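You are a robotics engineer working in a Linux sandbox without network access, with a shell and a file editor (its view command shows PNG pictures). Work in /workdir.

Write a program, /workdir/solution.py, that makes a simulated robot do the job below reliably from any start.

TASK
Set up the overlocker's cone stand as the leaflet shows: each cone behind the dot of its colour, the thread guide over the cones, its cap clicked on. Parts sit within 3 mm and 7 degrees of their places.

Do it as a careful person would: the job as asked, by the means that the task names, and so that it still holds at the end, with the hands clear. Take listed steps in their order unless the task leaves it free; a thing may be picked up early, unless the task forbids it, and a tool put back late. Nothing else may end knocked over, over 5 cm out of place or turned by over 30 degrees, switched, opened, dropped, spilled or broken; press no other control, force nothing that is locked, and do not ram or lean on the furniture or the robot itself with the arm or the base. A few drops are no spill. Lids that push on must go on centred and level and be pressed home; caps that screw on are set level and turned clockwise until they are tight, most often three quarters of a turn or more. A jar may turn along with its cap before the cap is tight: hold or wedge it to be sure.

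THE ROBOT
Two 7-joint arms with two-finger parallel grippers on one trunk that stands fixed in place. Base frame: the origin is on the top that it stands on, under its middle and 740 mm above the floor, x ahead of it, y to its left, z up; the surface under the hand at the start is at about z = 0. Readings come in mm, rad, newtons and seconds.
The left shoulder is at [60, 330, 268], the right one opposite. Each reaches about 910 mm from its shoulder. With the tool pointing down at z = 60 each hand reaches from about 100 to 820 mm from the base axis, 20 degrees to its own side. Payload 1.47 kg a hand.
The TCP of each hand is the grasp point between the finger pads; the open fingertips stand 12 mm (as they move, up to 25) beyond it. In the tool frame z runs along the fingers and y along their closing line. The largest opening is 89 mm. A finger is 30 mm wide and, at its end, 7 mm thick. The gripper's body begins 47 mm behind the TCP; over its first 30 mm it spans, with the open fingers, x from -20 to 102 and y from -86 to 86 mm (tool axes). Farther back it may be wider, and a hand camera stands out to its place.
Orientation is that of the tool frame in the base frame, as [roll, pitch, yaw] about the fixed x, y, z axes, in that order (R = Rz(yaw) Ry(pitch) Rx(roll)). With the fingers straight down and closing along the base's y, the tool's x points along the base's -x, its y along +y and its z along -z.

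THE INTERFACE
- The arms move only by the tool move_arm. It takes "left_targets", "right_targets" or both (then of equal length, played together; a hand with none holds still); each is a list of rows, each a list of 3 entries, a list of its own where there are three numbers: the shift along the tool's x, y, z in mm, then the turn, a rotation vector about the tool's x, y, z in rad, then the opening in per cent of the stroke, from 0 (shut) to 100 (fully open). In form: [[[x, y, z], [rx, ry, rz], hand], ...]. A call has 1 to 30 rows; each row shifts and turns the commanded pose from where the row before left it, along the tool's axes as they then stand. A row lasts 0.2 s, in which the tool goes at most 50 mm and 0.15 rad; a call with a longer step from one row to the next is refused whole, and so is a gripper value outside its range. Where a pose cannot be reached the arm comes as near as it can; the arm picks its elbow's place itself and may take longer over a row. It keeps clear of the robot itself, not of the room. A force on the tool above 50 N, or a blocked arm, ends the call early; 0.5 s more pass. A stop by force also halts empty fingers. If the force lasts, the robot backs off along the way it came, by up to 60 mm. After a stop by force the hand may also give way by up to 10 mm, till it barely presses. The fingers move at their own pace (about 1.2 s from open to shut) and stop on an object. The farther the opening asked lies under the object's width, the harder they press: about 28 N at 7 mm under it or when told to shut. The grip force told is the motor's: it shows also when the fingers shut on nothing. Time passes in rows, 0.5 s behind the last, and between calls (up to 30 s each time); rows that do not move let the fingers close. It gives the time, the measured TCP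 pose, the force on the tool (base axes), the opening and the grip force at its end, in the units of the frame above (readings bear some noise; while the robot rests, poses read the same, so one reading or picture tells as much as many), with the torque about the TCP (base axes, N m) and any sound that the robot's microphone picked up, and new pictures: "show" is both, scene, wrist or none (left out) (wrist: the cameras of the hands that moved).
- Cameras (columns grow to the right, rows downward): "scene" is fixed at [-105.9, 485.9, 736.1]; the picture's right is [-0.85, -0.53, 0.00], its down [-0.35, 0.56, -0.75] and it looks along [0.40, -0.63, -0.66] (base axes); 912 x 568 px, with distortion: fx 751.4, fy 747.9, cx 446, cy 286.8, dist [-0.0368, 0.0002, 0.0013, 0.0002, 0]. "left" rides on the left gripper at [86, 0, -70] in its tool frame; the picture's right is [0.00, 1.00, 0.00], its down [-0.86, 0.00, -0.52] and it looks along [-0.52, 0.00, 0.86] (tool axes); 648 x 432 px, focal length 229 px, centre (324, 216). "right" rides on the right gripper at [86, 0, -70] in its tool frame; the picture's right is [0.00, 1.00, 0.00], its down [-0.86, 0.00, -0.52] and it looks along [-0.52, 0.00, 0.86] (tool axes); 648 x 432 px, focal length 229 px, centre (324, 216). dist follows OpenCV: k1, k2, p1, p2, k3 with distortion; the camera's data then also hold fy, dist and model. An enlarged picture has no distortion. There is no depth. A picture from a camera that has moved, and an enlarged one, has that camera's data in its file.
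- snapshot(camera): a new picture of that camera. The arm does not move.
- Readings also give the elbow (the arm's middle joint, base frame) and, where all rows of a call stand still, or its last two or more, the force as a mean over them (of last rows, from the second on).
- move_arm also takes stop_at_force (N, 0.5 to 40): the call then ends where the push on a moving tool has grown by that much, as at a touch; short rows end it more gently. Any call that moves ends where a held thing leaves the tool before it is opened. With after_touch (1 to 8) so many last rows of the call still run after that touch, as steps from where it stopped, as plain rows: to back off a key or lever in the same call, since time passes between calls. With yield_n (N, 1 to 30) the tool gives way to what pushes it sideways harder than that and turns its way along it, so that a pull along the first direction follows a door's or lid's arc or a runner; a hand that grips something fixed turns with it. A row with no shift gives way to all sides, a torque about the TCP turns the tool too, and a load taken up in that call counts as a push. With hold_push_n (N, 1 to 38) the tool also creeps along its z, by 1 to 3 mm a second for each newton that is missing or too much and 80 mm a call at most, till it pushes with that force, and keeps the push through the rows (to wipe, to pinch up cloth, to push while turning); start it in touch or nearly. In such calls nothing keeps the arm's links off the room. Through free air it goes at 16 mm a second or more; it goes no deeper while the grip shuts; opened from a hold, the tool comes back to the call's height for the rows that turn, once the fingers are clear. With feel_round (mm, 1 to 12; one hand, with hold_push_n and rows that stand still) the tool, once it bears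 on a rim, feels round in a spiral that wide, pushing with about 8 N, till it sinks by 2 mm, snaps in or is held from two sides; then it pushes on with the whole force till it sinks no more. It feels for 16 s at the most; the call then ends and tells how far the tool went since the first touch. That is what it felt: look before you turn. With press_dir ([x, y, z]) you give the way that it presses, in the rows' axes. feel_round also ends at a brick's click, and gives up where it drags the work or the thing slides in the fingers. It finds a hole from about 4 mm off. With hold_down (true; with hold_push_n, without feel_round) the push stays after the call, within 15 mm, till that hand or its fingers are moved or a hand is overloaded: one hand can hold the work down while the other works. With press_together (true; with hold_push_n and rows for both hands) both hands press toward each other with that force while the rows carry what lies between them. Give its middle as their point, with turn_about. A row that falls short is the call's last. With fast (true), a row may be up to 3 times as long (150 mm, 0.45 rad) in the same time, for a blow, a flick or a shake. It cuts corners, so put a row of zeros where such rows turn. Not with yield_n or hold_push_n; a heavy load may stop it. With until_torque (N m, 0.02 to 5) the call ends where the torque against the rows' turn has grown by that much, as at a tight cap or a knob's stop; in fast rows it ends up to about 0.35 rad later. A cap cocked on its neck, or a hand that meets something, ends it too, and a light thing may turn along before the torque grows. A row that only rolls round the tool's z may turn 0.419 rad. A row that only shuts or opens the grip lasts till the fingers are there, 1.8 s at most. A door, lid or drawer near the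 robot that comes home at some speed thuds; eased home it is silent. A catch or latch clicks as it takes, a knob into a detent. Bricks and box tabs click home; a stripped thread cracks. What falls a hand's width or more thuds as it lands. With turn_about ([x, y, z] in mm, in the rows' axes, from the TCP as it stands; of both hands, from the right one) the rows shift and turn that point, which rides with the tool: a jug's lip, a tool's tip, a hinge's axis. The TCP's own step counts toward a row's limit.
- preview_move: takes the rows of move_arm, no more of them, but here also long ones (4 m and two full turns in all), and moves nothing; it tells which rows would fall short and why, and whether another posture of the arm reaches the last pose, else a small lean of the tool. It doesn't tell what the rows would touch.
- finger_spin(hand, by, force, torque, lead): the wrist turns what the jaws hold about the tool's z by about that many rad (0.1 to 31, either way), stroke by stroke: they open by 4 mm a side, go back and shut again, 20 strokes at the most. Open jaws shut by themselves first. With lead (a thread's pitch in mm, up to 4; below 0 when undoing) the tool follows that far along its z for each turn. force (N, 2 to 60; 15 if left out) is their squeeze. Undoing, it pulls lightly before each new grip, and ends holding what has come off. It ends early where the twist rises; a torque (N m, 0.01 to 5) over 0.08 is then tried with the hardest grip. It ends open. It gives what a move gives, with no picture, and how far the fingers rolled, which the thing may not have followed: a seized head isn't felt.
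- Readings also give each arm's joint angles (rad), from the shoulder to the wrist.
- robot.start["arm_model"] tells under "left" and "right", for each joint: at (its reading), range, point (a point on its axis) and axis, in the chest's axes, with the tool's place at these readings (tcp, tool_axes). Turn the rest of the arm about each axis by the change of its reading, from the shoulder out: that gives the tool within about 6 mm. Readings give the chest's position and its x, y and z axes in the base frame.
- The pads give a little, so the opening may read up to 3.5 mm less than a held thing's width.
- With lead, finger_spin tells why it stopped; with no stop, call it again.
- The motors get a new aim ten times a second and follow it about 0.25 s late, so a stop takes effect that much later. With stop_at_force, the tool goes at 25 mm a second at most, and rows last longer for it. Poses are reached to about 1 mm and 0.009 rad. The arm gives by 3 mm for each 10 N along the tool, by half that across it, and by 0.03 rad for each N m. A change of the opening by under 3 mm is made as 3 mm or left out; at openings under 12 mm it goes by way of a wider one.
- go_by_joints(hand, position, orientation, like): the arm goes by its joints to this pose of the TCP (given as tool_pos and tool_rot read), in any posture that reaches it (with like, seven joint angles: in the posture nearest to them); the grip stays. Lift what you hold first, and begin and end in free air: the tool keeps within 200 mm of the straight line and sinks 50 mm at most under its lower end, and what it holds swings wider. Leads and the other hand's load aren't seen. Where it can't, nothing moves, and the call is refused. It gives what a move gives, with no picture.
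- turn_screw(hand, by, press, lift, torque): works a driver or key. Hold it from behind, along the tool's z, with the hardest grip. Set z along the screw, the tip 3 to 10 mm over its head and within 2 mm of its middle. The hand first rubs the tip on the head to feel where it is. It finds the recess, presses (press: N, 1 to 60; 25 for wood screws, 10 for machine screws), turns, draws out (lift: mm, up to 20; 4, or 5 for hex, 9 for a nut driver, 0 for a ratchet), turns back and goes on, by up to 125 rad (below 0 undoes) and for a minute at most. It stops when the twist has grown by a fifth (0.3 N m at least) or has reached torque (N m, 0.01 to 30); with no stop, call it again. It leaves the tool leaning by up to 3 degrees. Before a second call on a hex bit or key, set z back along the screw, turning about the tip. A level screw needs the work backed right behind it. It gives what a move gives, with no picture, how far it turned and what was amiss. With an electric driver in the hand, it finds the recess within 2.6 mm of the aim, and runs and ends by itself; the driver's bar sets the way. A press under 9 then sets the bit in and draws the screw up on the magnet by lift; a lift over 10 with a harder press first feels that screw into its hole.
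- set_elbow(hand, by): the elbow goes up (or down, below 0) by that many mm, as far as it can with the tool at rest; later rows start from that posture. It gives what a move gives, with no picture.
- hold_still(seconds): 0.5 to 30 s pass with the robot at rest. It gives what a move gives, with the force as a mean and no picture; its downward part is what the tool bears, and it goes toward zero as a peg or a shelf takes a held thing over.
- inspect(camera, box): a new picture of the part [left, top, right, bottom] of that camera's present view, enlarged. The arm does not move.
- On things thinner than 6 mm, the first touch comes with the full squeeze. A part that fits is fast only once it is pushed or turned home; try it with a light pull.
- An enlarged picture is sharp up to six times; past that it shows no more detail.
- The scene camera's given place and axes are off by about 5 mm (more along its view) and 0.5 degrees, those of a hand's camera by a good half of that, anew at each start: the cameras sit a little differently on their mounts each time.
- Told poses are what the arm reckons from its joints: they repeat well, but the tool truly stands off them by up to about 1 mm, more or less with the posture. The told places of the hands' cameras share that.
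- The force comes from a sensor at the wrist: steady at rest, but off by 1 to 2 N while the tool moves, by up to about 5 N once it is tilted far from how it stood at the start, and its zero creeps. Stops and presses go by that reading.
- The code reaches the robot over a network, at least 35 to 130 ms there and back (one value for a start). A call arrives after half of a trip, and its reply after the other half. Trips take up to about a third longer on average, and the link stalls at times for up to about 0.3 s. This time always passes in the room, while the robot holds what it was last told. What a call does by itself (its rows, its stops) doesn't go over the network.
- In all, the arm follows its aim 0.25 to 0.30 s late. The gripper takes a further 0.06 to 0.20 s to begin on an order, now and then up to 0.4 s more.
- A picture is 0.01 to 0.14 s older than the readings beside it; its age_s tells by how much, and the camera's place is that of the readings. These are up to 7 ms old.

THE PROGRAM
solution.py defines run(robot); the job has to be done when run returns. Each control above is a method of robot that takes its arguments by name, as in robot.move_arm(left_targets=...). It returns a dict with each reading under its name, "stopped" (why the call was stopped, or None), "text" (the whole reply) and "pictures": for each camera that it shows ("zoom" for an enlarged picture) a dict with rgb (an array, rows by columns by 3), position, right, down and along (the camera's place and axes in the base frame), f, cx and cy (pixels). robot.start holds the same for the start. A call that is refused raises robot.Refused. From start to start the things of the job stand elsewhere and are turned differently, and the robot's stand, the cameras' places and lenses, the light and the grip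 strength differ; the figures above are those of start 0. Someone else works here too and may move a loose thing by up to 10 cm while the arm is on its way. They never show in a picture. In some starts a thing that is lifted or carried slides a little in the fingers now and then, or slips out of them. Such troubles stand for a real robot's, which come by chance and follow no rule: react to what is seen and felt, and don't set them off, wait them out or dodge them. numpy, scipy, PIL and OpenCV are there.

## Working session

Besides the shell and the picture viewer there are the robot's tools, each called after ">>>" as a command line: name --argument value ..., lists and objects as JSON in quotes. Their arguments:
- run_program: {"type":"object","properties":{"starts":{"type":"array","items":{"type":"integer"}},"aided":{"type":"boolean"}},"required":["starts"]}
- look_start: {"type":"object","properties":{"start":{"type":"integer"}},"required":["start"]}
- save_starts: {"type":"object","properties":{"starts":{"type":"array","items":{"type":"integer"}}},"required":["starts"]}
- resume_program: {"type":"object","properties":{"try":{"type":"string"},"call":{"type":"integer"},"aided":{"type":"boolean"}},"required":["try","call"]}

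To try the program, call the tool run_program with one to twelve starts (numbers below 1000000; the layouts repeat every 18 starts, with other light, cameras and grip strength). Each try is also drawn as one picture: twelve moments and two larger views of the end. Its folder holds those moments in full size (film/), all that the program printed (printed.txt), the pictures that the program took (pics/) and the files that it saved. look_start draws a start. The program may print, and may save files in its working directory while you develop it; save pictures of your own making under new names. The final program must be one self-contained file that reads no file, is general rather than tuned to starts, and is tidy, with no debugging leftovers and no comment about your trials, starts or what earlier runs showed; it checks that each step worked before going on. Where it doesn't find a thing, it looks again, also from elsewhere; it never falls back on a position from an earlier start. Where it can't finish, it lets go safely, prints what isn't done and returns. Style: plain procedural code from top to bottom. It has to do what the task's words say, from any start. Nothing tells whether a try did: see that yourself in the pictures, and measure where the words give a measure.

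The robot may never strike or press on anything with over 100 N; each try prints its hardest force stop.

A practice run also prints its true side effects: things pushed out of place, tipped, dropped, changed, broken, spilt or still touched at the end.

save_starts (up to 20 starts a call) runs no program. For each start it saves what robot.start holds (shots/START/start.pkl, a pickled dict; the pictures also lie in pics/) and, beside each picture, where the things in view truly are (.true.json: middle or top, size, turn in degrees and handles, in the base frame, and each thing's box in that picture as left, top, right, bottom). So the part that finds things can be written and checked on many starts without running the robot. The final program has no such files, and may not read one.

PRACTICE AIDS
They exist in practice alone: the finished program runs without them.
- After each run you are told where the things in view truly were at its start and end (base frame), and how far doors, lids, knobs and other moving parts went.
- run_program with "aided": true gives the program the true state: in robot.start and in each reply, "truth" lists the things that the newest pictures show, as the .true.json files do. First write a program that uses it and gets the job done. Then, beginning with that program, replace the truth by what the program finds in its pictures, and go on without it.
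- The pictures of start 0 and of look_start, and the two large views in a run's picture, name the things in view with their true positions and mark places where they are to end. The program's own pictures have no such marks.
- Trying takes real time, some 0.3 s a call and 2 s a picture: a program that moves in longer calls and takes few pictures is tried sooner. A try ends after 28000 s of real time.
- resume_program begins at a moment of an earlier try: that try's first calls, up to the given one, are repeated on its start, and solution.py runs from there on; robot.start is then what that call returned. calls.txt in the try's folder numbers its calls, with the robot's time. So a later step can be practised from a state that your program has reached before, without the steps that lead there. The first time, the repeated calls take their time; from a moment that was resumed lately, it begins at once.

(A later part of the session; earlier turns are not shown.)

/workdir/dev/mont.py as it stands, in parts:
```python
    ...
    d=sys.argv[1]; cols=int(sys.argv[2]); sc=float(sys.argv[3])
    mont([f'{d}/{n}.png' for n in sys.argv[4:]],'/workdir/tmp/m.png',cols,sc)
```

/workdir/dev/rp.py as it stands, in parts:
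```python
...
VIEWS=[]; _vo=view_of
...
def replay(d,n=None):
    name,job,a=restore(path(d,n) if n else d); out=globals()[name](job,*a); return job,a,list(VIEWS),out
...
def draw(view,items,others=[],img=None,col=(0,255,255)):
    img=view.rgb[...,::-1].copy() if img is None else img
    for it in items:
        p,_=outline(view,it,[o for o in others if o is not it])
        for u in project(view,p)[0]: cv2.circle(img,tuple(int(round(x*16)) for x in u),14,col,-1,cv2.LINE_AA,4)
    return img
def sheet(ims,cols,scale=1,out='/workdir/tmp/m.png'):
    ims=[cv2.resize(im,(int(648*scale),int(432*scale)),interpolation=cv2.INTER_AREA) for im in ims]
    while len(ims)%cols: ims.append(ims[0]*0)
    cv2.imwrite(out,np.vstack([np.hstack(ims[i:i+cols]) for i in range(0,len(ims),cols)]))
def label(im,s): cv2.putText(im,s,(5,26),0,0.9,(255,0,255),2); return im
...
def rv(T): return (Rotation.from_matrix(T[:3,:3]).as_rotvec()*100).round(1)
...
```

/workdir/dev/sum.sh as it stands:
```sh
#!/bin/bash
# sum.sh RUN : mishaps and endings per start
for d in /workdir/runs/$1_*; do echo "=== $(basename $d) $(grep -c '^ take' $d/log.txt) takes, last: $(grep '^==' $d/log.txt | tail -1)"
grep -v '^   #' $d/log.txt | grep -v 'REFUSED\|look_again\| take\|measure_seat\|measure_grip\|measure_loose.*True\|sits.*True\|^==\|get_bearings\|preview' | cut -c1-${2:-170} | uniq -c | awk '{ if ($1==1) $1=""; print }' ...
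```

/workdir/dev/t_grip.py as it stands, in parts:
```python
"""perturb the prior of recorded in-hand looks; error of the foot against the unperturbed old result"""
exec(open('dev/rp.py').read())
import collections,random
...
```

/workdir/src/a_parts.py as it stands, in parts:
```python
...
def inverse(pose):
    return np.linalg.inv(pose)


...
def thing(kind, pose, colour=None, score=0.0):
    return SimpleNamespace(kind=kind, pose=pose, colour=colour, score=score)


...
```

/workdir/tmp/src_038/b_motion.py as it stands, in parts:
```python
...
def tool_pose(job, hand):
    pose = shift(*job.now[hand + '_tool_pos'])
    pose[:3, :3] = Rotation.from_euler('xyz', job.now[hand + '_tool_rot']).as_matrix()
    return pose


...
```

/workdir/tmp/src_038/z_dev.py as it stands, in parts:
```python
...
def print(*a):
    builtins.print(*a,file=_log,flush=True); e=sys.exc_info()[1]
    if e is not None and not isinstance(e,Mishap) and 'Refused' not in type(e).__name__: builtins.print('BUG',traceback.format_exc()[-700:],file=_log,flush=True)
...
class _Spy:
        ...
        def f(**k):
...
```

>>> run_program --starts '[180,182,184,185,190,194,195,196]'

```text
start 180: the program ran to its end; ended at 960 s after 693 calls; force stops 0; side effects: none; picture: runs/039_start180/film.png
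truly, at the start (base frame, mm): spool pin middle [182.0, 173.0, 59.0], turned -90.0 degrees; felt cushion middle [29.0, -429.0, 5.0], turned -20.0 degrees; cone holder middle [282.0, -415.0, 28.0], turned -90.0 degrees; yellow overlock cone middle [372.0, 45.0, 65.0], turned -90.0 degrees; spool pin middle [182.0, 121.0, 59.0], turned -90.0 degrees; cone holder middle [327.0, -611.0, 28.0], turned -95.0 degrees; green overlock cone middle [272.0, 145.0, 65.0], turned -90.0 degrees; spool pin middle [182.0, 69.0, 59.0], turned -90.0 degrees; felt cushion middle [235.0, -604.0, 14.0], turned -71.0 degrees; cone holder middle [353.0, -419.0, 28.0], turned -76.0 degrees; blue overlock cone middle [372.0, 145.0, 65.0], turned -90.0 degrees; spool pin middle [182.0, 17.0, 59.0], turned -90.0 degrees; felt cushion middle [282.0, -503.0, 14.0], turned -90.0 degrees; cone holder middle [350.0, -526.0, 28.0], turned -109.0 degrees; red overlock cone middle [272.0, 45.0, 65.0], turned -90.0 degrees; thick mast middle [357.0, -35.0, 92.0], turned -90.0 degrees
truly, at the end (base frame, mm): spool pin middle [207.0, -86.0, 63.0], turned -170.0 degrees; felt cushion middle [207.0, -314.0, 36.0], turned -81.0 degrees; yellow overlock cone middle [207.0, -86.0, 97.0], turned -80.0 degrees; spool pin middle [207.0, -162.0, 63.0], turned -109.0 degrees; felt cushion middle [207.0, -163.0, 36.0], turned -16.0 degrees; green overlock cone middle [208.0, -163.0, 97.0], turned -120.0 degrees; felt cushion middle [207.0, -85.0, 36.0], turned -158.0 degrees; blue overlock cone middle [207.0, -238.0, 97.0], turned -150.0 degrees; felt cushion middle [207.0, -238.0, 36.0], turned 41.0 degrees; red overlock cone middle [207.0, -314.0, 97.0], turned -160.0 degrees; thick mast middle [256.0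, -199.0, 100.0], turned 180.0 degrees; thin mast middle [252.0, -199.0, 212.0], turned -90.0 degrees; thread guide middle [227.0, -200.0, 250.0], turned -91.0 degrees; mast cap middle [249.0, -200.0, 268.0], turned -20.0 degrees

start 182: the program ran to its end; ended at 1149 s after 804 calls; force stops 0; side effects: none; picture: runs/039_start182/film.png
truly, at the start (base frame, mm): spool pin middle [232.0, 323.0, 59.0], turned -90.0 degrees; felt cushion middle [201.0, -264.0, 14.0], turned -123.0 degrees; cone holder middle [332.0, -265.0, 28.0], turned -90.0 degrees; yellow overlock cone middle [422.0, 195.0, 65.0], turned -90.0 degrees; spool pin middle [232.0, 271.0, 59.0], turned -90.0 degrees; felt cushion middle [71.0, -427.0, 5.0], turned -59.0 degrees; cone holder middle [347.0, -450.0, 28.0], turned 148.0 degrees; green overlock cone middle [307.0, 289.0, 65.0], turned -173.0 degrees; spool pin middle [232.0, 219.0, 59.0], turned -90.0 degrees; felt cushion middle [260.0, -462.0, 14.0], turned 77.0 degrees; cone holder middle [401.0, -283.0, 28.0], turned -123.0 degrees; blue overlock cone middle [422.0, 295.0, 65.0], turned -90.0 degrees; spool pin middle [232.0, 167.0, 59.0], turned -90.0 degrees; felt cushion middle [332.0, -353.0, 14.0], turned -90.0 degrees; cone holder middle [468.0, -299.0, 28.0], turned 89.0 degrees; red overlock cone middle [322.0, 195.0, 65.0], turned -90.0 degrees
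truly, at the end (base frame, mm): felt cushion middle [257.0, -88.0, 36.0], turned 145.0 degrees; yellow overlock cone middle [258.0, 64.0, 97.0], turned -110.0 degrees; felt cushion middle [257.0, -164.0, 36.0], turned 167.0 degrees; green overlock cone middle [257.0, -11.0, 97.0], turned 165.0 degrees; felt cushion middle [257.0, -11.0, 36.0], turned 29.0 degrees; blue overlock cone middle [257.0, -89.0, 97.0], turned -101.0 degrees; felt cushion middle [257.0, 65.0, 36.0], turned 117.0 degrees; red overlock cone middle [257.0, -163.0, 97.0], turned -120.0 degrees; thick mast middle [306.0, -50.0, 100.0], turned 180.0 degrees; thin mast middle [302.0, -49.0, 212.0], turned -90.0 degrees; thread guide middle [277.0, -48.0, 250.0], turned -90.0 degrees; mast cap middle [299.0, -48.0, 268.0], turned -29.0 degrees

start 184: the program ran to its end; ended at 1011 s after 719 calls; force stops 0; side effects: none; picture: runs/039_start184/film.png
truly, at the start (base frame, mm): spool pin middle [232.0, 173.0, 59.0], turned -90.0 degrees; felt cushion middle [235.0, -445.0, 14.0], turned 105.0 degrees; cone holder middle [329.0, -436.0, 28.0], turned 113.0 degrees; yellow overlock cone middle [422.0, 45.0, 65.0], turned -90.0 degrees; spool pin middle [232.0, 121.0, 59.0], turned -90.0 degrees; felt cushion middle [109.0, -513.0, 5.0], turned -170.0 degrees; cone holder middle [371.0, -597.0, 28.0], turned -26.0 degrees; green overlock cone middle [322.0, 145.0, 65.0], turned -90.0 degrees; spool pin middle [232.0, 69.0, 59.0], turned -90.0 degrees; felt cushion middle [251.0, -528.0, 14.0], turned -153.0 degrees; cone holder middle [406.0, -438.0, 28.0], turned -163.0 degrees; blue overlock cone middle [422.0, 145.0, 65.0], turned -90.0 degrees; spool pin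 middle [232.0, 17.0, 59.0], turned -90.0 degrees; felt cushion middle [346.0, -510.0, 14.0], turned 15.0 degrees; cone holder middle [484.0, -617.0, 25.0], turned -88.0 degrees; red overlock cone middle [322.0, 45.0, 65.0], turned -90.0 degrees
truly, at the end (base frame, mm): spool pin middle [257.0, -86.0, 63.0], turned -89.0 degrees; felt cushion middle [257.0, -238.0, 36.0], turned 106.0 degrees; cone holder middle [257.0, -238.0, 60.0], turned 113.0 degrees; yellow overlock cone middle [257.0, -87.0, 97.0], turned -80.0 degrees; spool pin middle [257.0, -162.0, 63.0], turned -100.0 degrees; felt cushion middle [257.0, -161.0, 36.0], turned -40.0 degrees; cone holder middle [257.0, -86.0, 60.0], turned 54.0 degrees; green overlock cone middle [258.0, -163.0, 97.0], turned -130.0 degrees; spool pin middle [257.0, -238.0, 63.0], turned 113.0 degrees; felt cushion middle [257.0, -314.0, 36.0], turned -13.0 degrees; cone holder middle [258.0, -162.0, 60.0], turned -22.0 degrees; blue overlock cone middle [258.0, -238.0, 97.0], turned -130.0 degrees; spool pin middle [257.0, -314.0, 63.0], turned -120.0 degrees; felt cushion middle [258.0, -86.0, 36.0], turned -146.0 degrees; red overlock cone middle [258.0, -314.0, 97.0], turned 160.0 degrees; thick mast middle [306.0, -200.0, 100.0], turned -180.0 degrees

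start 185: the program ran to its end; ended at 1184 s after 817 calls; force stops 0; side effects: none; picture: runs/039_start185/film.png
truly, at the start (base frame, mm): spool pin middle [232.0, 173.0, 59.0], turned -90.0 degrees; felt cushion middle [115.0, -434.0, 5.0], turned 23.0 degrees; cone holder middle [312.0, -435.0, 28.0], turned 71.0 degrees; yellow overlock cone middle [408.0, 34.0, 65.0], turned -123.0 degrees; spool pin middle [232.0, 121.0, 59.0], turned -90.0 degrees; felt cushion middle [239.0, -612.0, 14.0], turned 158.0 degrees; cone holder middle [332.0, -591.0, 28.0], turned -90.0 degrees; green overlock cone middle [322.0, 145.0, 65.0], turned -90.0 degrees; spool pin middle [232.0, 69.0, 59.0], turned -90.0 degrees; felt cushion middle [37.0, -570.0, 5.0], turned 167.0 degrees; cone holder middle [424.0, -391.0, 28.0], turned 176.0 degrees; blue overlock cone middle [437.0, 136.0, 65.0], turned 14.0 degrees; spool pin middle [232.0, 17.0, 59.0], turned -90.0 degrees; felt cushion middle [350.0, -523.0, 14.0], turned -77.0 degrees; cone holder middle [415.0, -639.0, 26.0], turned 83.0 degrees; red overlock cone middle [322.0, 45.0, 65.0], turned -90.0 degrees
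truly, at the end (base frame, mm): spool pin middle [258.0, -86.0, 63.0], turned -48.0 degrees; felt cushion middle [257.0, -313.0, 36.0], turned -178.0 degrees; cone holder middle [258.0, -163.0, 60.0], turned 111.0 degrees; yellow overlock cone middle [257.0, -86.0, 97.0], turned -124.0 degrees; spool pin middle [257.0, -162.0, 63.0], turned -90.0 degrees; felt cushion middle [257.0, -86.0, 36.0], turned -105.0 degrees; cone holder middle [258.0, -86.0, 60.0], turned 30.0 degrees; green overlock cone middle [257.0, -161.0, 97.0], turned -120.0 degrees; spool pin middle [257.0, -238.0, 63.0], turned 119.0 degrees; felt cushion middle [258.0, -238.0, 36.0], turned 28.0 degrees; cone holder middle [258.0, -239.0, 60.0], turned 116.0 degrees; blue overlock cone middle [257.0, -238.0, 97.0], turned 55.0 degrees; spool pin middle [257.0, -314.0, 63.0], turned -120.0 degrees; felt cushion middle [258.0, -162.0, 36.0], turned -40.0 degrees; cone holder middle [257.0, -315.0, 60.0], turned 52.0 degrees; red overlock cone middle [257.0, -314.0, 97.0], turned -151.0 degrees

start 190: the program ran to its end; ended at 926 s after 662 calls; force stops 0; side effects: none; picture: runs/039_start190/film.png
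truly, at the start (base frame, mm): spool pin middle [232.0, 173.0, 59.0], turned -90.0 degrees; felt cushion middle [205.0, -431.0, 14.0], turned 176.0 degrees; cone holder middle [332.0, -415.0, 28.0], turned -90.0 degrees; yellow overlock cone middle [422.0, 45.0, 65.0], turned -90.0 degrees; spool pin middle [232.0, 121.0, 59.0], turned -90.0 degrees; felt cushion middle [136.0, -597.0, 5.0], turned -119.0 degrees; cone holder middle [486.0, -595.0, 25.0], turned -20.0 degrees; green overlock cone middle [331.0, 144.0, 65.0], turned 0.0 degrees; spool pin middle [232.0, 69.0, 59.0], turned -90.0 degrees; cone holder middle [410.0, -436.0, 28.0], turned -64.0 degrees; blue overlock cone middle [407.0, 121.0, 65.0], turned 178.0 degrees; spool pin middle [232.0, 17.0, 59.0], turned -90.0 degrees; felt cushion middle [336.0, -640.0, 12.0], turned -145.0 degrees; cone holder middle [326.0, -490.0, 28.0], turned 168.0 degrees; red overlock cone middle [322.0, 45.0, 65.0], turned -90.0 degrees; thick mast middle [407.0, -35.0, 92.0], turned -90.0 degrees
truly, at the end (base frame, mm): spool pin middle [257.0, -86.0, 63.0], turned -81.0 degrees; felt cushion middle [257.0, -238.0, 36.0], turned 153.0 degrees; cone holder middle [257.0, -238.0, 60.0], turned -90.0 degrees; yellow overlock cone middle [257.0, -86.0, 97.0], turned -80.0 degrees; spool pin middle [257.0, -162.0, 63.0], turned -90.0 degrees; felt cushion middle [257.0, -86.0, 36.0], turned 107.0 degrees; green overlock cone middle [258.0, -162.0, 97.0], turned -40.0 degrees; spool pin middle [257.0, -238.0, 63.0], turned 119.0 degrees; felt cushion middle [257.0, -314.0, 36.0], turned -177.0 degrees; cone holder middle [257.0, -161.0, 60.0], turned 75.0 degrees; blue overlock cone middle [258.0, -238.0, 97.0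], turned 148.0 degrees; spool pin middle [257.0, -314.0, 63.0], turned -112.0 degrees; felt cushion middle [257.0, -161.0, 36.0], turned -79.0 degrees; cone holder middle [258.0, -85.0, 60.0], turned -22.0 degrees; red overlock cone middle [257.0, -314.0, 97.0], turned 160.0 degrees; thick mast middle [306.0, -200.0, 100.0], turned -180.0 degrees

start 194: the program ran to its end; ended at 1087 s after 767 calls; force stops 0; side effects: none; picture: runs/039_start194/film.png
truly, at the start (base frame, mm): spool pin middle [232.0, 273.0, 59.0], turned -90.0 degrees; felt cushion middle [179.0, -328.0, 11.0], turned 115.0 degrees; cone holder middle [363.0, -331.0, 28.0], turned 105.0 degrees; yellow overlock cone middle [410.0, 158.0, 65.0], turned -67.0 degrees; spool pin middle [232.0, 221.0, 59.0], turned -90.0 degrees; cone holder middle [362.0, -519.0, 28.0], turned 127.0 degrees; green overlock cone middle [322.0, 245.0, 65.0], turned -90.0 degrees; spool pin middle [232.0, 169.0, 59.0], turned -90.0 degrees; felt cushion middle [247.0, -450.0, 14.0], turned -18.0 degrees; cone holder middle [424.0, -315.0, 28.0], turned -90.0 degrees; blue overlock cone middle [422.0, 245.0, 65.0], turned -90.0 degrees; spool pin middle [232.0, 117.0, 59.0], turned -90.0 degrees; felt cushion middle [354.0, -407.0, 14.0], turned -111.0 degrees; cone holder middle [437.0, -392.0, 28.0], turned 116.0 degrees; red overlock cone middle [322.0, 145.0, 65.0], turned -90.0 degrees; thick mast middle [407.0, 65.0, 92.0], turned -90.0 degrees
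truly, at the end (base frame, mm): felt cushion middle [258.0, -214.0, 36.0], turned 64.0 degrees; yellow overlock cone middle [257.0, 13.0, 97.0], turned -87.0 degrees; felt cushion middle [257.0, -138.0, 36.0], turned -78.0 degrees; green overlock cone middle [258.0, -63.0, 97.0], turned -140.0 degrees; felt cushion middle [256.0, -62.0, 36.0], turned 24.0 degrees; blue overlock cone middle [257.0, -139.0, 97.0], turned 139.0 degrees; felt cushion middle [257.0, 14.0, 36.0], turned -47.0 degrees; red overlock cone middle [258.0, -213.0, 97.0], turned -130.0 degrees; thick mast middle [306.0, -100.0, 100.0], turned -180.0 degrees; thin mast middle [302.0, -99.0, 212.0], turned -90.0 degrees; thread guide middle [277.0, -99.0, 250.0], turned -90.0 degrees; mast cap middle [299.0, -99.0, 268.0], turned -30.0 degrees

start 195: the program ran to its end; ended at 823 s after 604 calls; force stops 0; side effects: none; picture: runs/039_start195/film.png
truly, at the start (base frame, mm): spool pin middle [232.0, 223.0, 59.0], turned -90.0 degrees; felt cushion middle [240.0, -365.0, 14.0], turned -90.0 degrees; cone holder middle [332.0, -365.0, 28.0], turned -90.0 degrees; yellow overlock cone middle [422.0, 95.0, 65.0], turned -90.0 degrees; spool pin middle [232.0, 171.0, 59.0], turned -90.0 degrees; felt cushion middle [272.0, -537.0, 14.0], turned 149.0 degrees; cone holder middle [360.0, -556.0, 28.0], turned 116.0 degrees; green overlock cone middle [322.0, 195.0, 65.0], turned -90.0 degrees; spool pin middle [232.0, 119.0, 59.0], turned -90.0 degrees; cone holder middle [424.0, -365.0, 28.0], turned -90.0 degrees; blue overlock cone middle [402.0, 214.0, 65.0], turned -98.0 degrees; spool pin middle [232.0, 67.0, 59.0], turned -90.0 degrees; felt cushion middle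 [332.0, -453.0, 14.0], turned -90.0 degrees; cone holder middle [419.0, -472.0, 28.0], turned 53.0 degrees; red overlock cone middle [322.0, 95.0, 65.0], turned -90.0 degrees; thick mast middle [407.0, 15.0, 92.0], turned -90.0 degrees
truly, at the end (base frame, mm): felt cushion middle [257.0, -188.0, 36.0], turned -102.0 degrees; yellow overlock cone middle [258.0, -34.0, 97.0], turned -100.0 degrees; felt cushion middle [258.0, -36.0, 36.0], turned -110.0 degrees; green overlock cone middle [257.0, -114.0, 97.0], turned -130.0 degrees; felt cushion middle [257.0, -263.0, 36.0], turned -118.0 degrees; blue overlock cone middle [258.0, -190.0, 97.0], turned 172.0 degrees; felt cushion middle [257.0, -111.0, 36.0], turned -79.0 degrees; red overlock cone middle [257.0, -264.0, 97.0], turned -120.0 degrees; thick mast middle [306.0, -150.0, 100.0], turned -180.0 degrees; thin mast middle [302.0, -149.0, 212.0], turned -90.0 degrees; thread guide middle [277.0, -148.0, 250.0], turned -90.0 degrees; mast cap middle [299.0, -149.0, 268.0], turned -20.0 degrees

start 196: the program ran to its end; ended at 870 s after 652 calls; force stops 0; side effects: none; picture: runs/039_start196/film.png
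truly, at the start (base frame, mm): spool pin middle [232.0, 323.0, 59.0], turned -90.0 degrees; felt cushion middle [266.0, -258.0, 14.0], turned -168.0 degrees; cone holder middle [443.0, -216.0, 28.0], turned 165.0 degrees; yellow overlock cone middle [408.0, 208.0, 65.0], turned -176.0 degrees; spool pin middle [232.0, 271.0, 59.0], turned -90.0 degrees; felt cushion middle [210.0, -349.0, 14.0], turned 140.0 degrees; cone holder middle [324.0, -461.0, 28.0], turned -2.0 degrees; green overlock cone middle [308.0, 308.0, 65.0], turned -2.0 degrees; spool pin middle [232.0, 219.0, 59.0], turned -90.0 degrees; felt cushion middle [215.0, -446.0, 14.0], turned 169.0 degrees; cone holder middle [427.0, -283.0, 28.0], turned 96.0 degrees; blue overlock cone middle [402.0, 301.0, 65.0], turned -84.0 degrees; spool pin middle [232.0, 167.0, 59.0], turned -90.0 degrees; felt cushion middle [332.0, -353.0, 14.0], turned -90.0 degrees; cone holder middle [461.0, -380.0, 28.0], turned 44.0 degrees; red overlock cone middle [322.0, 195.0, 65.0], turned -90.0 degrees
truly, at the end (base frame, mm): felt cushion middle [256.0, -88.0, 36.0], turned 141.0 degrees; yellow overlock cone middle [259.0, 65.0, 97.0], turned 164.0 degrees; felt cushion middle [257.0, -163.0, 36.0], turned 8.0 degrees; green overlock cone middle [258.0, -14.0, 97.0], turned -62.0 degrees; felt cushion middle [257.0, -11.0, 36.0], turned -101.0 degrees; blue overlock cone middle [257.0, -90.0, 97.0], turned 159.0 degrees; felt cushion middle [257.0, 64.0, 36.0], turned -70.0 degrees; red overlock cone middle [258.0, -164.0, 97.0], turned 180.0 degrees; thick mast middle [306.0, -50.0, 100.0], turned -180.0 degrees; thin mast middle [302.0, -49.0, 212.0], turned -90.0 degrees; thread guide middle [277.0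, -48.0, 250.0], turned -90.0 degrees; mast cap middle [299.0, -48.0, 268.0], turned 38.0 degrees
```

```bash
cd /workdir; dev/sum.sh 039 150 12; cat > dev/ends.py <<'E'
import sys,glob,cv2,numpy as np
ims=[]
for d in sorted(glob.glob('/workdir/runs/%s_*'%sys.argv[1])):
    im=cv2.imread(d+'/film.png'); h,w=im.shape[:2]
    F=sorted(glob.glob(d+'/film/*')); im=cv2.imread(F[-1]); im=cv2.resize(im,(512,320),interpolation=cv2.INTER_AREA)
    cv2.putText(im,d.split('_')[-1],(5,22),0,.7,(255,0,255),2); ims.append(im)
print(F)
while len(ims)%3: ims.append(ims[0]*0)
cv2.imwrite('/workdir/tmp/m.png',np.vstack([np.hstack(ims[i:i+3]) for i in range(0,len(ims),3)]))
E
python3 dev/ends.py 039; ls runs/039_start180 | grep -v pkl
```

```text
=== 039_start180 22 takes, last: == cap 0 real 1331 cpu 89
 The cone stand is set up.
=== 039_start182 26 takes, last: == cap 0 real 1602 cpu 146
 felt 4: the fingers did not close on it as they should
 v024 look_around [1s]
 felt 3: it slipped out of the fingers
 v032 look_around [4s] +felt(262,-464,14) s0.48
 felt 2: the fingers did not close on it as they should
 v040 look_around [1s]
 felt 1: it slipped out of the fingers
 v051 look_around [4s] +felt(234,-347,14) s0.40
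 cone 3: it slipped out of the fingers
 v095 look_around [7s] +cone/g(297,283,60) s0.55
 The cone stand is set up.
=== 039_start184 24 takes, last: == cap 0 real 1374 cpu 91
 felt 4: it slipped out of the fingers
 v024 look_around [5s] +felt(358,-306,25) L0.48 s0.51
 guide 1: it slipped out of the fingers
 v119 look_around [1s] +guide(388,-201,26) s0.51
 The cone stand is set up.
=== 039_start185 24 takes, last: == cap 0 real 1624 cpu 103
 pin 4: it does not go into its seat
 felt 3: it slipped out of the fingers
 v035 look_around [6s] +felt(352,-523,14) s0.51
 felt 1: it slipped out of the fingers
 v051 look_around [4s] +felt(232,-492,14) s0.49
 The cone stand is set up.
=== 039_start190 22 takes, last: == cap 0 real 1314 cpu 99
 felt 4: the fingers did not close on it as they should
 v024 look_around [6s] -felt(136,-597,5) s0.73 +felt(54,-627,5) s0.56
 The cone stand is set up.
=== 039_start194 23 takes, last: == cap 0 real 1537 cpu 103
 felt 3: the fingers met something on the way down
 v029 look_around [7s] -felt(247,-450,14) s0.64 +felt(254,-385,14) s0.50
 felt 2: it slipped out of the fingers
 v037 look_around [4s] +felt(250,-400,14) s0.48
 guide 1: it does not go into its seat
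 The cone stand is set up.
=== 039_start195 20 takes, last: == cap 0 real 1215 cpu 94
 The cone stand is set up.
=== 039_start196 22 takes, last: == cap 0 real 1284 cpu 87
 cone 2: the fingers did not close on it as they should
 v071 look_around [0s]
 The cone stand is set up.
['/workdir/runs/039_start196/film/00_0s.png', '/workdir/runs/039_start196/film/01_27s.png', '/workdir/runs/039_start196/film/02_65s.png', '/workdir/runs/039_start196/film/03_121s.png', '/workdir/runs/039_start196/film/04_154s.png', '/workdir/runs/039_start196/film/05_218s.png', '/workdir/runs/039_start196/film/06_275s.png', '/workdir/runs/039_start196/film/07_380s.png', '/workdir/runs/039_start196/film/08_470s.png', '/workdir/runs/039_start196/film/09_580s.png', '/workdir/runs/039_start196/film/10_800s.png', '/workdir/runs/039_start196/film/11_870s.png']
calls.txt
film
film.png
log.txt
pics
printed.txt
solution.py
```

View /workdir/runs/039_start185/film.png

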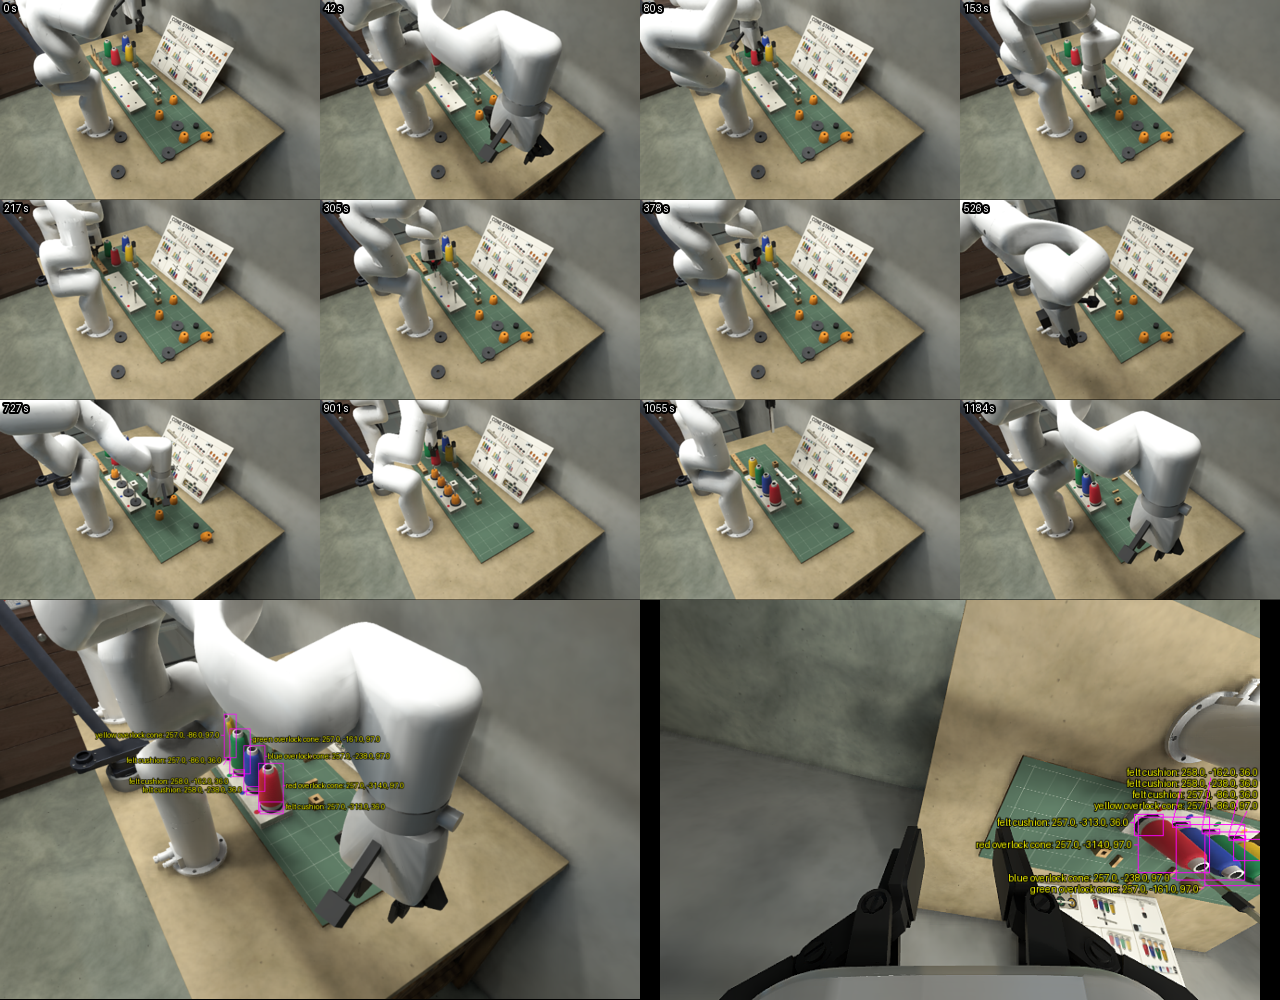

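```bash
cd /workdir; export OMP_NUM_THREADS=1 OPENBLAS_NUM_THREADS=1; cat > dev/ends.py <<'E'
import sys,glob,cv2,numpy as np
ims=[]
for d in sorted(glob.glob('/workdir/runs/%s_*'%sys.argv[1])):
    F=sorted(glob.glob(d+'/pics/*.png')+glob.glob(d+'/pics/*.jpg'),key=lambda f:int(f.split('/')[-1].split('_')[0])); im=cv2.resize(cv2.imread(F[-1]),(389,259),interpolation=cv2.INTER_AREA)
    cv2.putText(im,d.split('_')[-1],(5,22),0,.7,(255,0,255),2); ims.append(im)
while len(ims)%4: ims.append(ims[0]*0)
cv2.imwrite('/workdir/tmp/m.png',np.vstack([np.hstack(ims[i:i+4]) for i in range(0,len(ims),4)]))
E
python3 dev/ends.py 039; grep -c snap runs/039_*/log.txt; grep -v REFUSED runs/039_start185/log.txt | sed -n '/== pin 3/,/== felt/p' | cut -c1-130 | awk '/v0|pin|take/ || (NR>14 && NR<30)'; grep -v REFUSED runs/039_start194/log.txt | sed -n '/== guide/,/== cap/p' | cut -c1-130 | awk '/v[01]|guide|take/ || (NR>14 && NR<26)'
```

```text
runs/039_start180/log.txt:1
runs/039_start182/log.txt:1
runs/039_start184/log.txt:1
runs/039_start185/log.txt:1
runs/039_start190/log.txt:1
runs/039_start194/log.txt:1
runs/039_start195/log.txt:1
runs/039_start196/log.txt:1
== pin 3 real 431 cpu 72
 take pin(233,172,59) s0.52 right cost 7 flip False put toollean 0.01 pitch -0.00 
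  v017 look_again [0s] 
  v018 measure_loose [0s] pin(232,174,59) s0.73 d [-1.7  1.5  0. ] r [0.2 0.9 0.2] True
  v019 measure_grip [0s] d [ 0.3 -0.1 -0.2] r [-0.2  0.1 -0. ] s0.62
  v020 measure_seat [0s] d [-0.2  0.4 -0. ] r [-0.  0. -0.] s['0.70']
   #157 258s r m [258.3 -85.3 120.3] F [ 0.  -0.3 -0.9] w 7.9 28.4    
   #158 261s r m [259.1 -85.5 111.3] F [ 0.  -0.2 -0.3] w 7.9 27.6 [5]  stopped in row 8 (right hand): touch; the  
   #159 262s r m [260.2 -83.3 110.9] F [-1.1 -0.6  9.2] w 7.9 28.0 [9, 2]   
   #160 263s r m [259.1 -85.2 119.6] F [ 0.2  0.  -1. ] w 7.9 28.2    
   #161 264s r m [255.  -85.3 120.1] F [ 0.1  0.2 -0.8] w 7.9 27.7    
   #162 266s r m [255.5 -85.2 111.1] F [0.2 0.  0. ] w 7.9 28.5 [5]  stopped in row 8 (right hand): touch; the  
   #163 268s r m [256.8 -83.4 110.7] F [-0.7 -0.1  7.2] w 7.9 27.1 [9, 2]   
   #164 269s r m [255.6 -85.4 120.1] F [ 0.3 -0.1 -0.9] w 7.9 28.3    
   #165 270s r m [260.1 -84.4 119.5] F [ 0.2  0.1 -0.8] w 7.9 27.5    
   #166 272s r m [260.1 -84.9 110.9] F [ 0.3 -0.1 -0.2] w 7.9 28.2 [5]  stopped in row 8 (right hand): touch; the  
   #167 274s r m [261.1 -82.9 110.5] F [-1.   0.   9.3] w 7.9 28.2 [9, 2]   
   #168 275s r m [259.6 -84.6 120.1] F [ 0.2  0.2 -0.8] w 7.9 28.0    
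   #169 276s r m [257.9 -83.6 119.8] F [ 0.1 -0.1 -1. ] w 7.9 27.9    
   #170 278s r m [257.8 -83.2 110.8] F [0.3 0.3 0.1] w 7.9 28.0 [5]  stopped in row 10 (right hand): touch; the 
  v021 measure_grip [0s] d [ 6.2 -0.2  3.5] r [0. 1. 0.] s0.39
  v022 measure_seat [0s] d [ 0.1 -0.2 -0. ] r [-0.  0. -0.] s['0.69']
pin 4: it does not go into its seat
  v023 measure_grip [0s] d [-7.  -0.1 -5. ] r [-0.1 -1.5  0. ] s0.49
  v024 measure_seat [0s] d [-0.5  0.5 -0. ] r [0. 0. 0.] s['0.77']
  v025 measure_grip [0s] d [-1.   0.2  1. ] r [-0.1  2.9  0. ] s0.48
  v026 measure_seat [0s] d [ 0.1 -0.1 -0. ] r [-0. -0.  0.] s['0.78']
  v027 sits [0s] pin(257,-85,64) s0.64 d [-0.3 -0.1 -0. ] r [-0.9 -0.4 -0. ] True
== guide 0 real 1333 cpu 101
 take guide(387,-99,26) s0.59 right cost 13 flip False put toollean 0.01 pitch 0.00 
  v119 look_again [0s] 
  v120 measure_loose [0s] guide(389,-100,26) s0.71 d [ 2.  -0.5  0.3] r [0.8 0.2 1. ] True
  v121 measure_grip [0s] d [ 4.4 -0.1 -4.2] r [ 0.1  0.5 -0. ] s0.63
  v122 measure_seat [0s] d [ 0.2  0.3 -0. ] r [-0.2 -0.1  0.1] s['0.65']
   #670 965s r m [312.4 -98.9 324. ] F [-0.7  0.7 -0.5] w 21.9 24.8    
   #671 966s r m [312.6 -98.9 306.4] F [-1.2  0.7 -0.2] w 21.9 25.3    
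   #672 969s r m [312.9 -98.7 295.4] F [-0.8  0.3  0.8] w 21.9 25.1 [5]  stopped in row 11 (right hand): touch; the 
   #673 971s r m [313.8 -98.4 295.2] F [-0.8  0.5  8.1] w 21.9 24.7 [9, 2]   
   #674 972s r m [313.3 -98.1 295.6] F [-0.6  0.3  1.4] w 21.9 25.6 [5]  stopped in row 2 (right hand): touch; the  
   #675 973s r m [313.7 -98.  295.4] F [-0.9  0.5 10. ] w 21.9 24.6 [10, 2]   
   #676 974s r m [313.8 -98.5 295.6] F [-1.   0.6  1.7] w 21.9 25.0 [5]  stopped in row 3 (right hand): touch; the  
   #677 976s r m [313.3 -97.8 295.4] F [-0.8  0.5 10.3] w 21.9 25.3 [10, 2]   
   #678 977s r m [313.7 -97.7 295.6] F [-0.7  0.5  1.5] w 21.9 24.7 [5]  stopped in row 3 (right hand): touch; the  
   #679 978s r m [314.1 -98.  295.2] F [-1.   0.3 10.2] w 21.9 25.3 [10, 2]   
  v123 measure_grip [0s] d [ 0.1  0.  -0.6] r [ 0.   0.2 -0.1] s0.72
  v124 measure_seat [0s] d [ 0.3 -0.1 -0. ] r [-0.1  0.4  0.1] s['0.66']
guide 1: it does not go into its seat
  v125 measure_grip [0s] d [-0.2  0.2  0.7] r [-0.2 -0.1 -0. ] s0.70
  v126 measure_seat [0s] d [-0.2  0.3 -0. ] r [-0.1  0.2  0.2] s['0.65']
  v127 measure_grip [0s] d [ 0.  -0.  -0.1] r [ 0.1  0.2 -0.1] s0.71
  v128 measure_seat [0s] d [ 0.  -0.2 -0. ] r [ 0.1 -0.3  0.1] s['0.65']
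  v129 sits [0s] guide(251,-100,243) L0.11 s0.70 d [-6.8 -0.6 -0.1] r [  0.2 -11.3  -0.5] True
```

View /workdir/tmp/m.png

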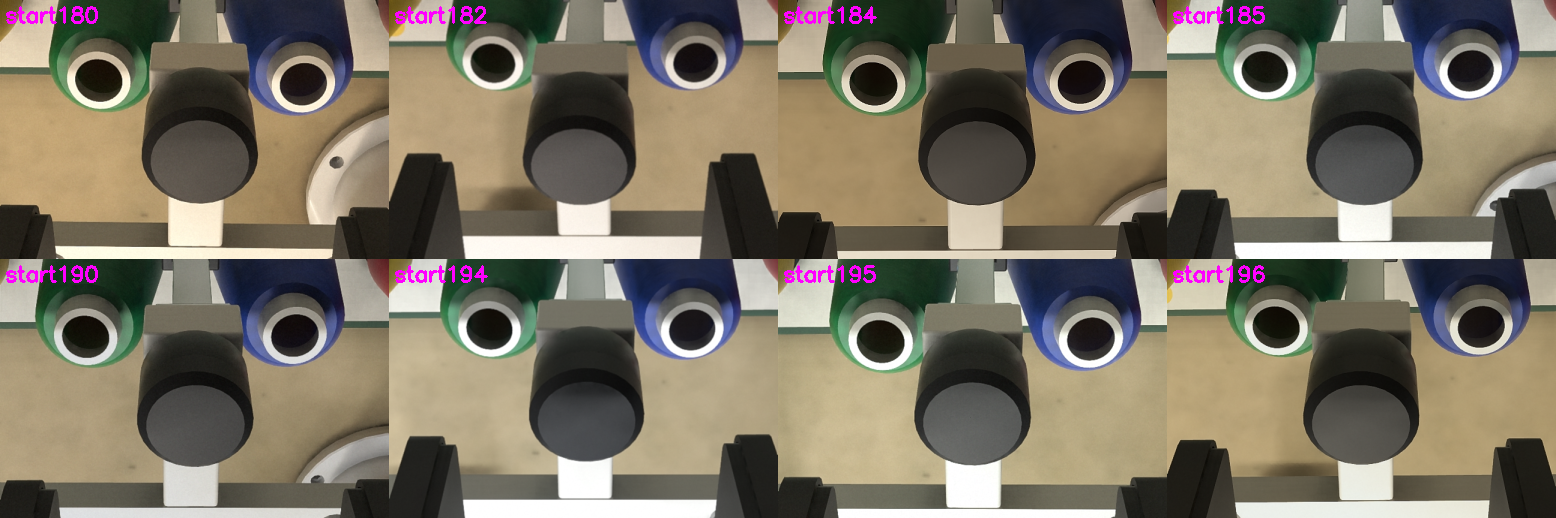

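```bash
cd /workdir; cat > dev/touches.py <<'E'
import glob,re,sys,collections,numpy as np
for pat in sys.argv[1:]:
    T=collections.defaultdict(list); X=collections.defaultdict(list)
    for d in sorted(glob.glob('/workdir/runs/%s_*'%pat)):
        for part in open(d+'/log.txt').read().split('\n== ')[1:]:
            kind=part.split(' real')[0][:-2]; n=part.count('[9, 2]')+part.count('[10, 2]'); T[kind].append(n)
            g=re.findall(r'measure_grip \[\d+s\] d \[([^\]]*)\]',part)
            if g: X[kind].append([float(x) for x in g[0].split()])
            if n>2 and len(sys.argv)==2: print(d[14:],part[:12],n,g[:3])
    for k in T: x=np.array(X[k]); print(pat,k,'presses',sorted(collections.Counter(T[k]).items()),'x %.1f+-%.1f y %.1f+-%.1f z %.1f'%(x[:,0].mean(),x[:,0].std(),x[:,1].mean(),x[:,1].std(),np.median(x[:,2])))
E
python3 dev/touches.py 039; python3 dev/touches.py '03[68]' xx | grep -v '^xx';  grep -v REFUSED runs/039_start185/log.txt | sed -n '/== pin 3/,/== felt/p' | grep -B6 'v027' | cut -c1-100;  grep -v REFUSED runs/039_start194/log.txt | sed -n '/== guide/,/== cap/p' | grep -B9 'v129' | cut -c1-100; grep -o "{'left': array.*" runs/039_start1{85,94}/log.txt
```

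```text
039_start185 pin 3 real 4 22 [' 0.3 -0.1 -0.2', ' 6.2 -0.2  3.5', '-7.  -0.1 -5. ']
039_start194 guide 0 real 16 [' 4.4 -0.1 -4.2', ' 0.1  0.  -0.6', '-0.2  0.2  0.7']
039 pin presses [(0, 28), (1, 2), (2, 1), (22, 1)] x 0.2+-0.7 y -0.2+-0.6 z -0.1
039 felt presses [(0, 32)] x 0.0+-0.9 y -0.3+-0.3 z -1.4
039 holder presses [(0, 32)] x 0.6+-0.6 y -0.3+-0.3 z -1.3
039 cone presses [(0, 32)] x 0.7+-0.6 y -0.1+-0.6 z -1.6
039 thick mast presses [(0, 8)] x -0.5+-1.0 y 0.0+-1.0 z -1.1
039 thin mast presses [(0, 7), (1, 1)] x -0.1+-0.6 y -0.4+-0.3 z -0.8
039 guide presses [(0, 4), (1, 3), (16, 1)] x 2.0+-1.0 y -0.3+-0.3 z -2.5
039 cap presses [(0, 6), (1, 1), (2, 1)] x 0.8+-0.4 y -0.4+-0.2 z -1.9
03[68] pin presses [(0, 52), (1, 4), (2, 2), (3, 2), (4, 3), (48, 1)] x 0.4+-0.8 y -0.2+-0.5 z -0.3
03[68] felt presses [(0, 64)] x 0.1+-0.7 y -0.3+-0.4 z -1.5
03[68] holder presses [(0, 64)] x 0.5+-0.7 y -0.3+-0.3 z -1.3
03[68] cone presses [(0, 63), (4, 1)] x 0.9+-0.6 y -0.1+-0.5 z -1.6
03[68] thick mast presses [(0, 14), (11, 1), (14, 1)] x -0.4+-0.8 y 0.0+-0.3 z 0.0
03[68] thin mast presses [(0, 16)] x 0.3+-0.7 y -0.3+-0.5 z -0.9
03[68] guide presses [(0, 10), (1, 5), (2, 1)] x 0.4+-1.1 y 0.0+-0.3 z -1.6
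03[68] cap presses [(0, 15)] x 0.7+-0.5 y -0.1+-0.2 z -1.7
   #250 386s r m [257.  -84.2 120.7] F [ 0.4  0.  -0.8] w 7.9 28.2    
   #251 388s r m [257.4 -83.5 110.4] F [ 0.5  0.9 -0.5] w 7.9 27.8 [5]  stopped in row 9 (right hand
   #252 390s r m [256.7 -82.7  96.3] F [ 0.3  1.2 -0.7] w 7.9 28.1 [9, 2]   
   #253 392s r m [257.  -82.9  92.8] F [0.6 0.1 0.5] w 7.9 27.8 [5]  stopped in row 4 (right hand): 
   #254 393s r m [257.  -82.9  92.7] F [ 0.2  0.1 -0.2] w 29.5 0.1    
   #255 394s r m [256.4 -83.6 179.2] F [ 0.1 -0.3 -0.3] w 29.5 0.1    
  v027 sits [0s] pin(257,-85,64) s0.64 d [-0.3 -0.1 -0. ] r [-0.9 -0.4 -0. ] True
   #726 1032s r m [312.9 -98.6 295.3] F [-0.8  0.4  0.7] w 21.9 25.2 [5]  stopped in row 11 (right h
   #727 1034s r m [312.9 -97.9 295.4] F [-0.9  0.5  8.1] w 21.9 25.6 [9, 2]   
   #728 1035s r m [312.5 -98.7 303.7] F [-0.9  0.4 -0.5] w 21.9 25.2    
   #729 1036s r m [309.9 -99.1 305.9] F [-0.8  0.5 -0.1] w 21.9 25.1    
   #730 1039s r m [309.8 -98.9 286.5] F [-0.9  0.6 -0.4] w 21.9 24.7 [5]   
   #731 1040s r m [310.  -98.8 279.7] F [-0.5  0.4 -0.3] w 21.9 24.9 [5]   
   #732 1042s r m [310.4 -98.2 270.9] F [-0.7  0.6  0.6] w 21.9 24.6 [5]  stopped in row 7 (right ha
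   #733 1043s r m [309.8 -99.1 270.8] F [-0.8  0.7 -0.1] w 44.1 0.0    
   #734 1044s r m [309.7 -98.8 333.1] F [-1.   0.4 -0.4] w 44.1 0.1    
  v129 sits [0s] guide(251,-100,243) L0.11 s0.70 d [-6.8 -0.6 -0.1] r [  0.2 -11.3  -0.5] True
runs/039_start185/log.txt:{'left': array([ 0. ,  0.7, -2.5]), 'right': array([ 1.5, -1.8, -1.3])}
runs/039_start194/log.txt:{'left': array([2.4, 0.4, 4.3]), 'right': array([-0.1, -1.4, -2.8])}
```

```bash
cd /workdir; export OMP_NUM_THREADS=1 OPENBLAS_NUM_THREADS=1; cat > tmp/a.py <<'E'
exec(open('dev/rp.py').read())
ims=[]; f0=fit; S=[]
def fit(*a): s=f0(*a); S.append(round(float(s),2)); return s
for d,n in (('039_start185',19),('039_start185',20),('039_start185',25),('039_start194',121),('039_start194',122),('039_start194',127)):
    S.clear(); job,a,V,out=replay(d,n); plan=a[0]
    held=thing(plan.item.kind,tool_pose(job,plan.hand)@inverse(plan.grip)); print(d,n,S,inverse(plan.grip)[:3,3],rv(tool_pose(job,plan.hand)))
    its=[held]+([job.plate] if n==20 else [job.fitted['thin mast',0]] if n==122 else [])
    ims.append(label(draw(VIEWS[0],its,its),'%s %d'%(d[4:],n)))
sheet(ims,3,.8)
E
python3 tmp/a.py
```

```text
039_start185 19 [0.62, 0.62, 0.36, 0.23, 0.45, 0.62] [-0.3 -0.1 81.1] [-257.2 -180.1    0. ]
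039_start185 20 [0.7] [-0.3 -0.1 81.1] [-257.2 -180.1    0. ]
039_start185 25 [0.48, 0.48, 0.33, 0.29, 0.46, 0.47, 0.47, 0.54, 0.55, 0.47, 0.4] [-0.5 -0.1 81.5] [-180.8 -256.6   -0.7]
039_start194 121 [0.63, 0.63, 0.27, 0.2, 0.57, 0.72] [-4.6  0.1 31.1] [-314.    -0.6    0. ]
039_start194 122 [0.65] [-4.6  0.1 31.1] [-314.    -0.6    0. ]
039_start194 127 [0.71, 0.7, 0.22, 0.17, 0.62, 0.68] [-4.5 -0.1 31. ] [313.3   0.3  -0.5]
```

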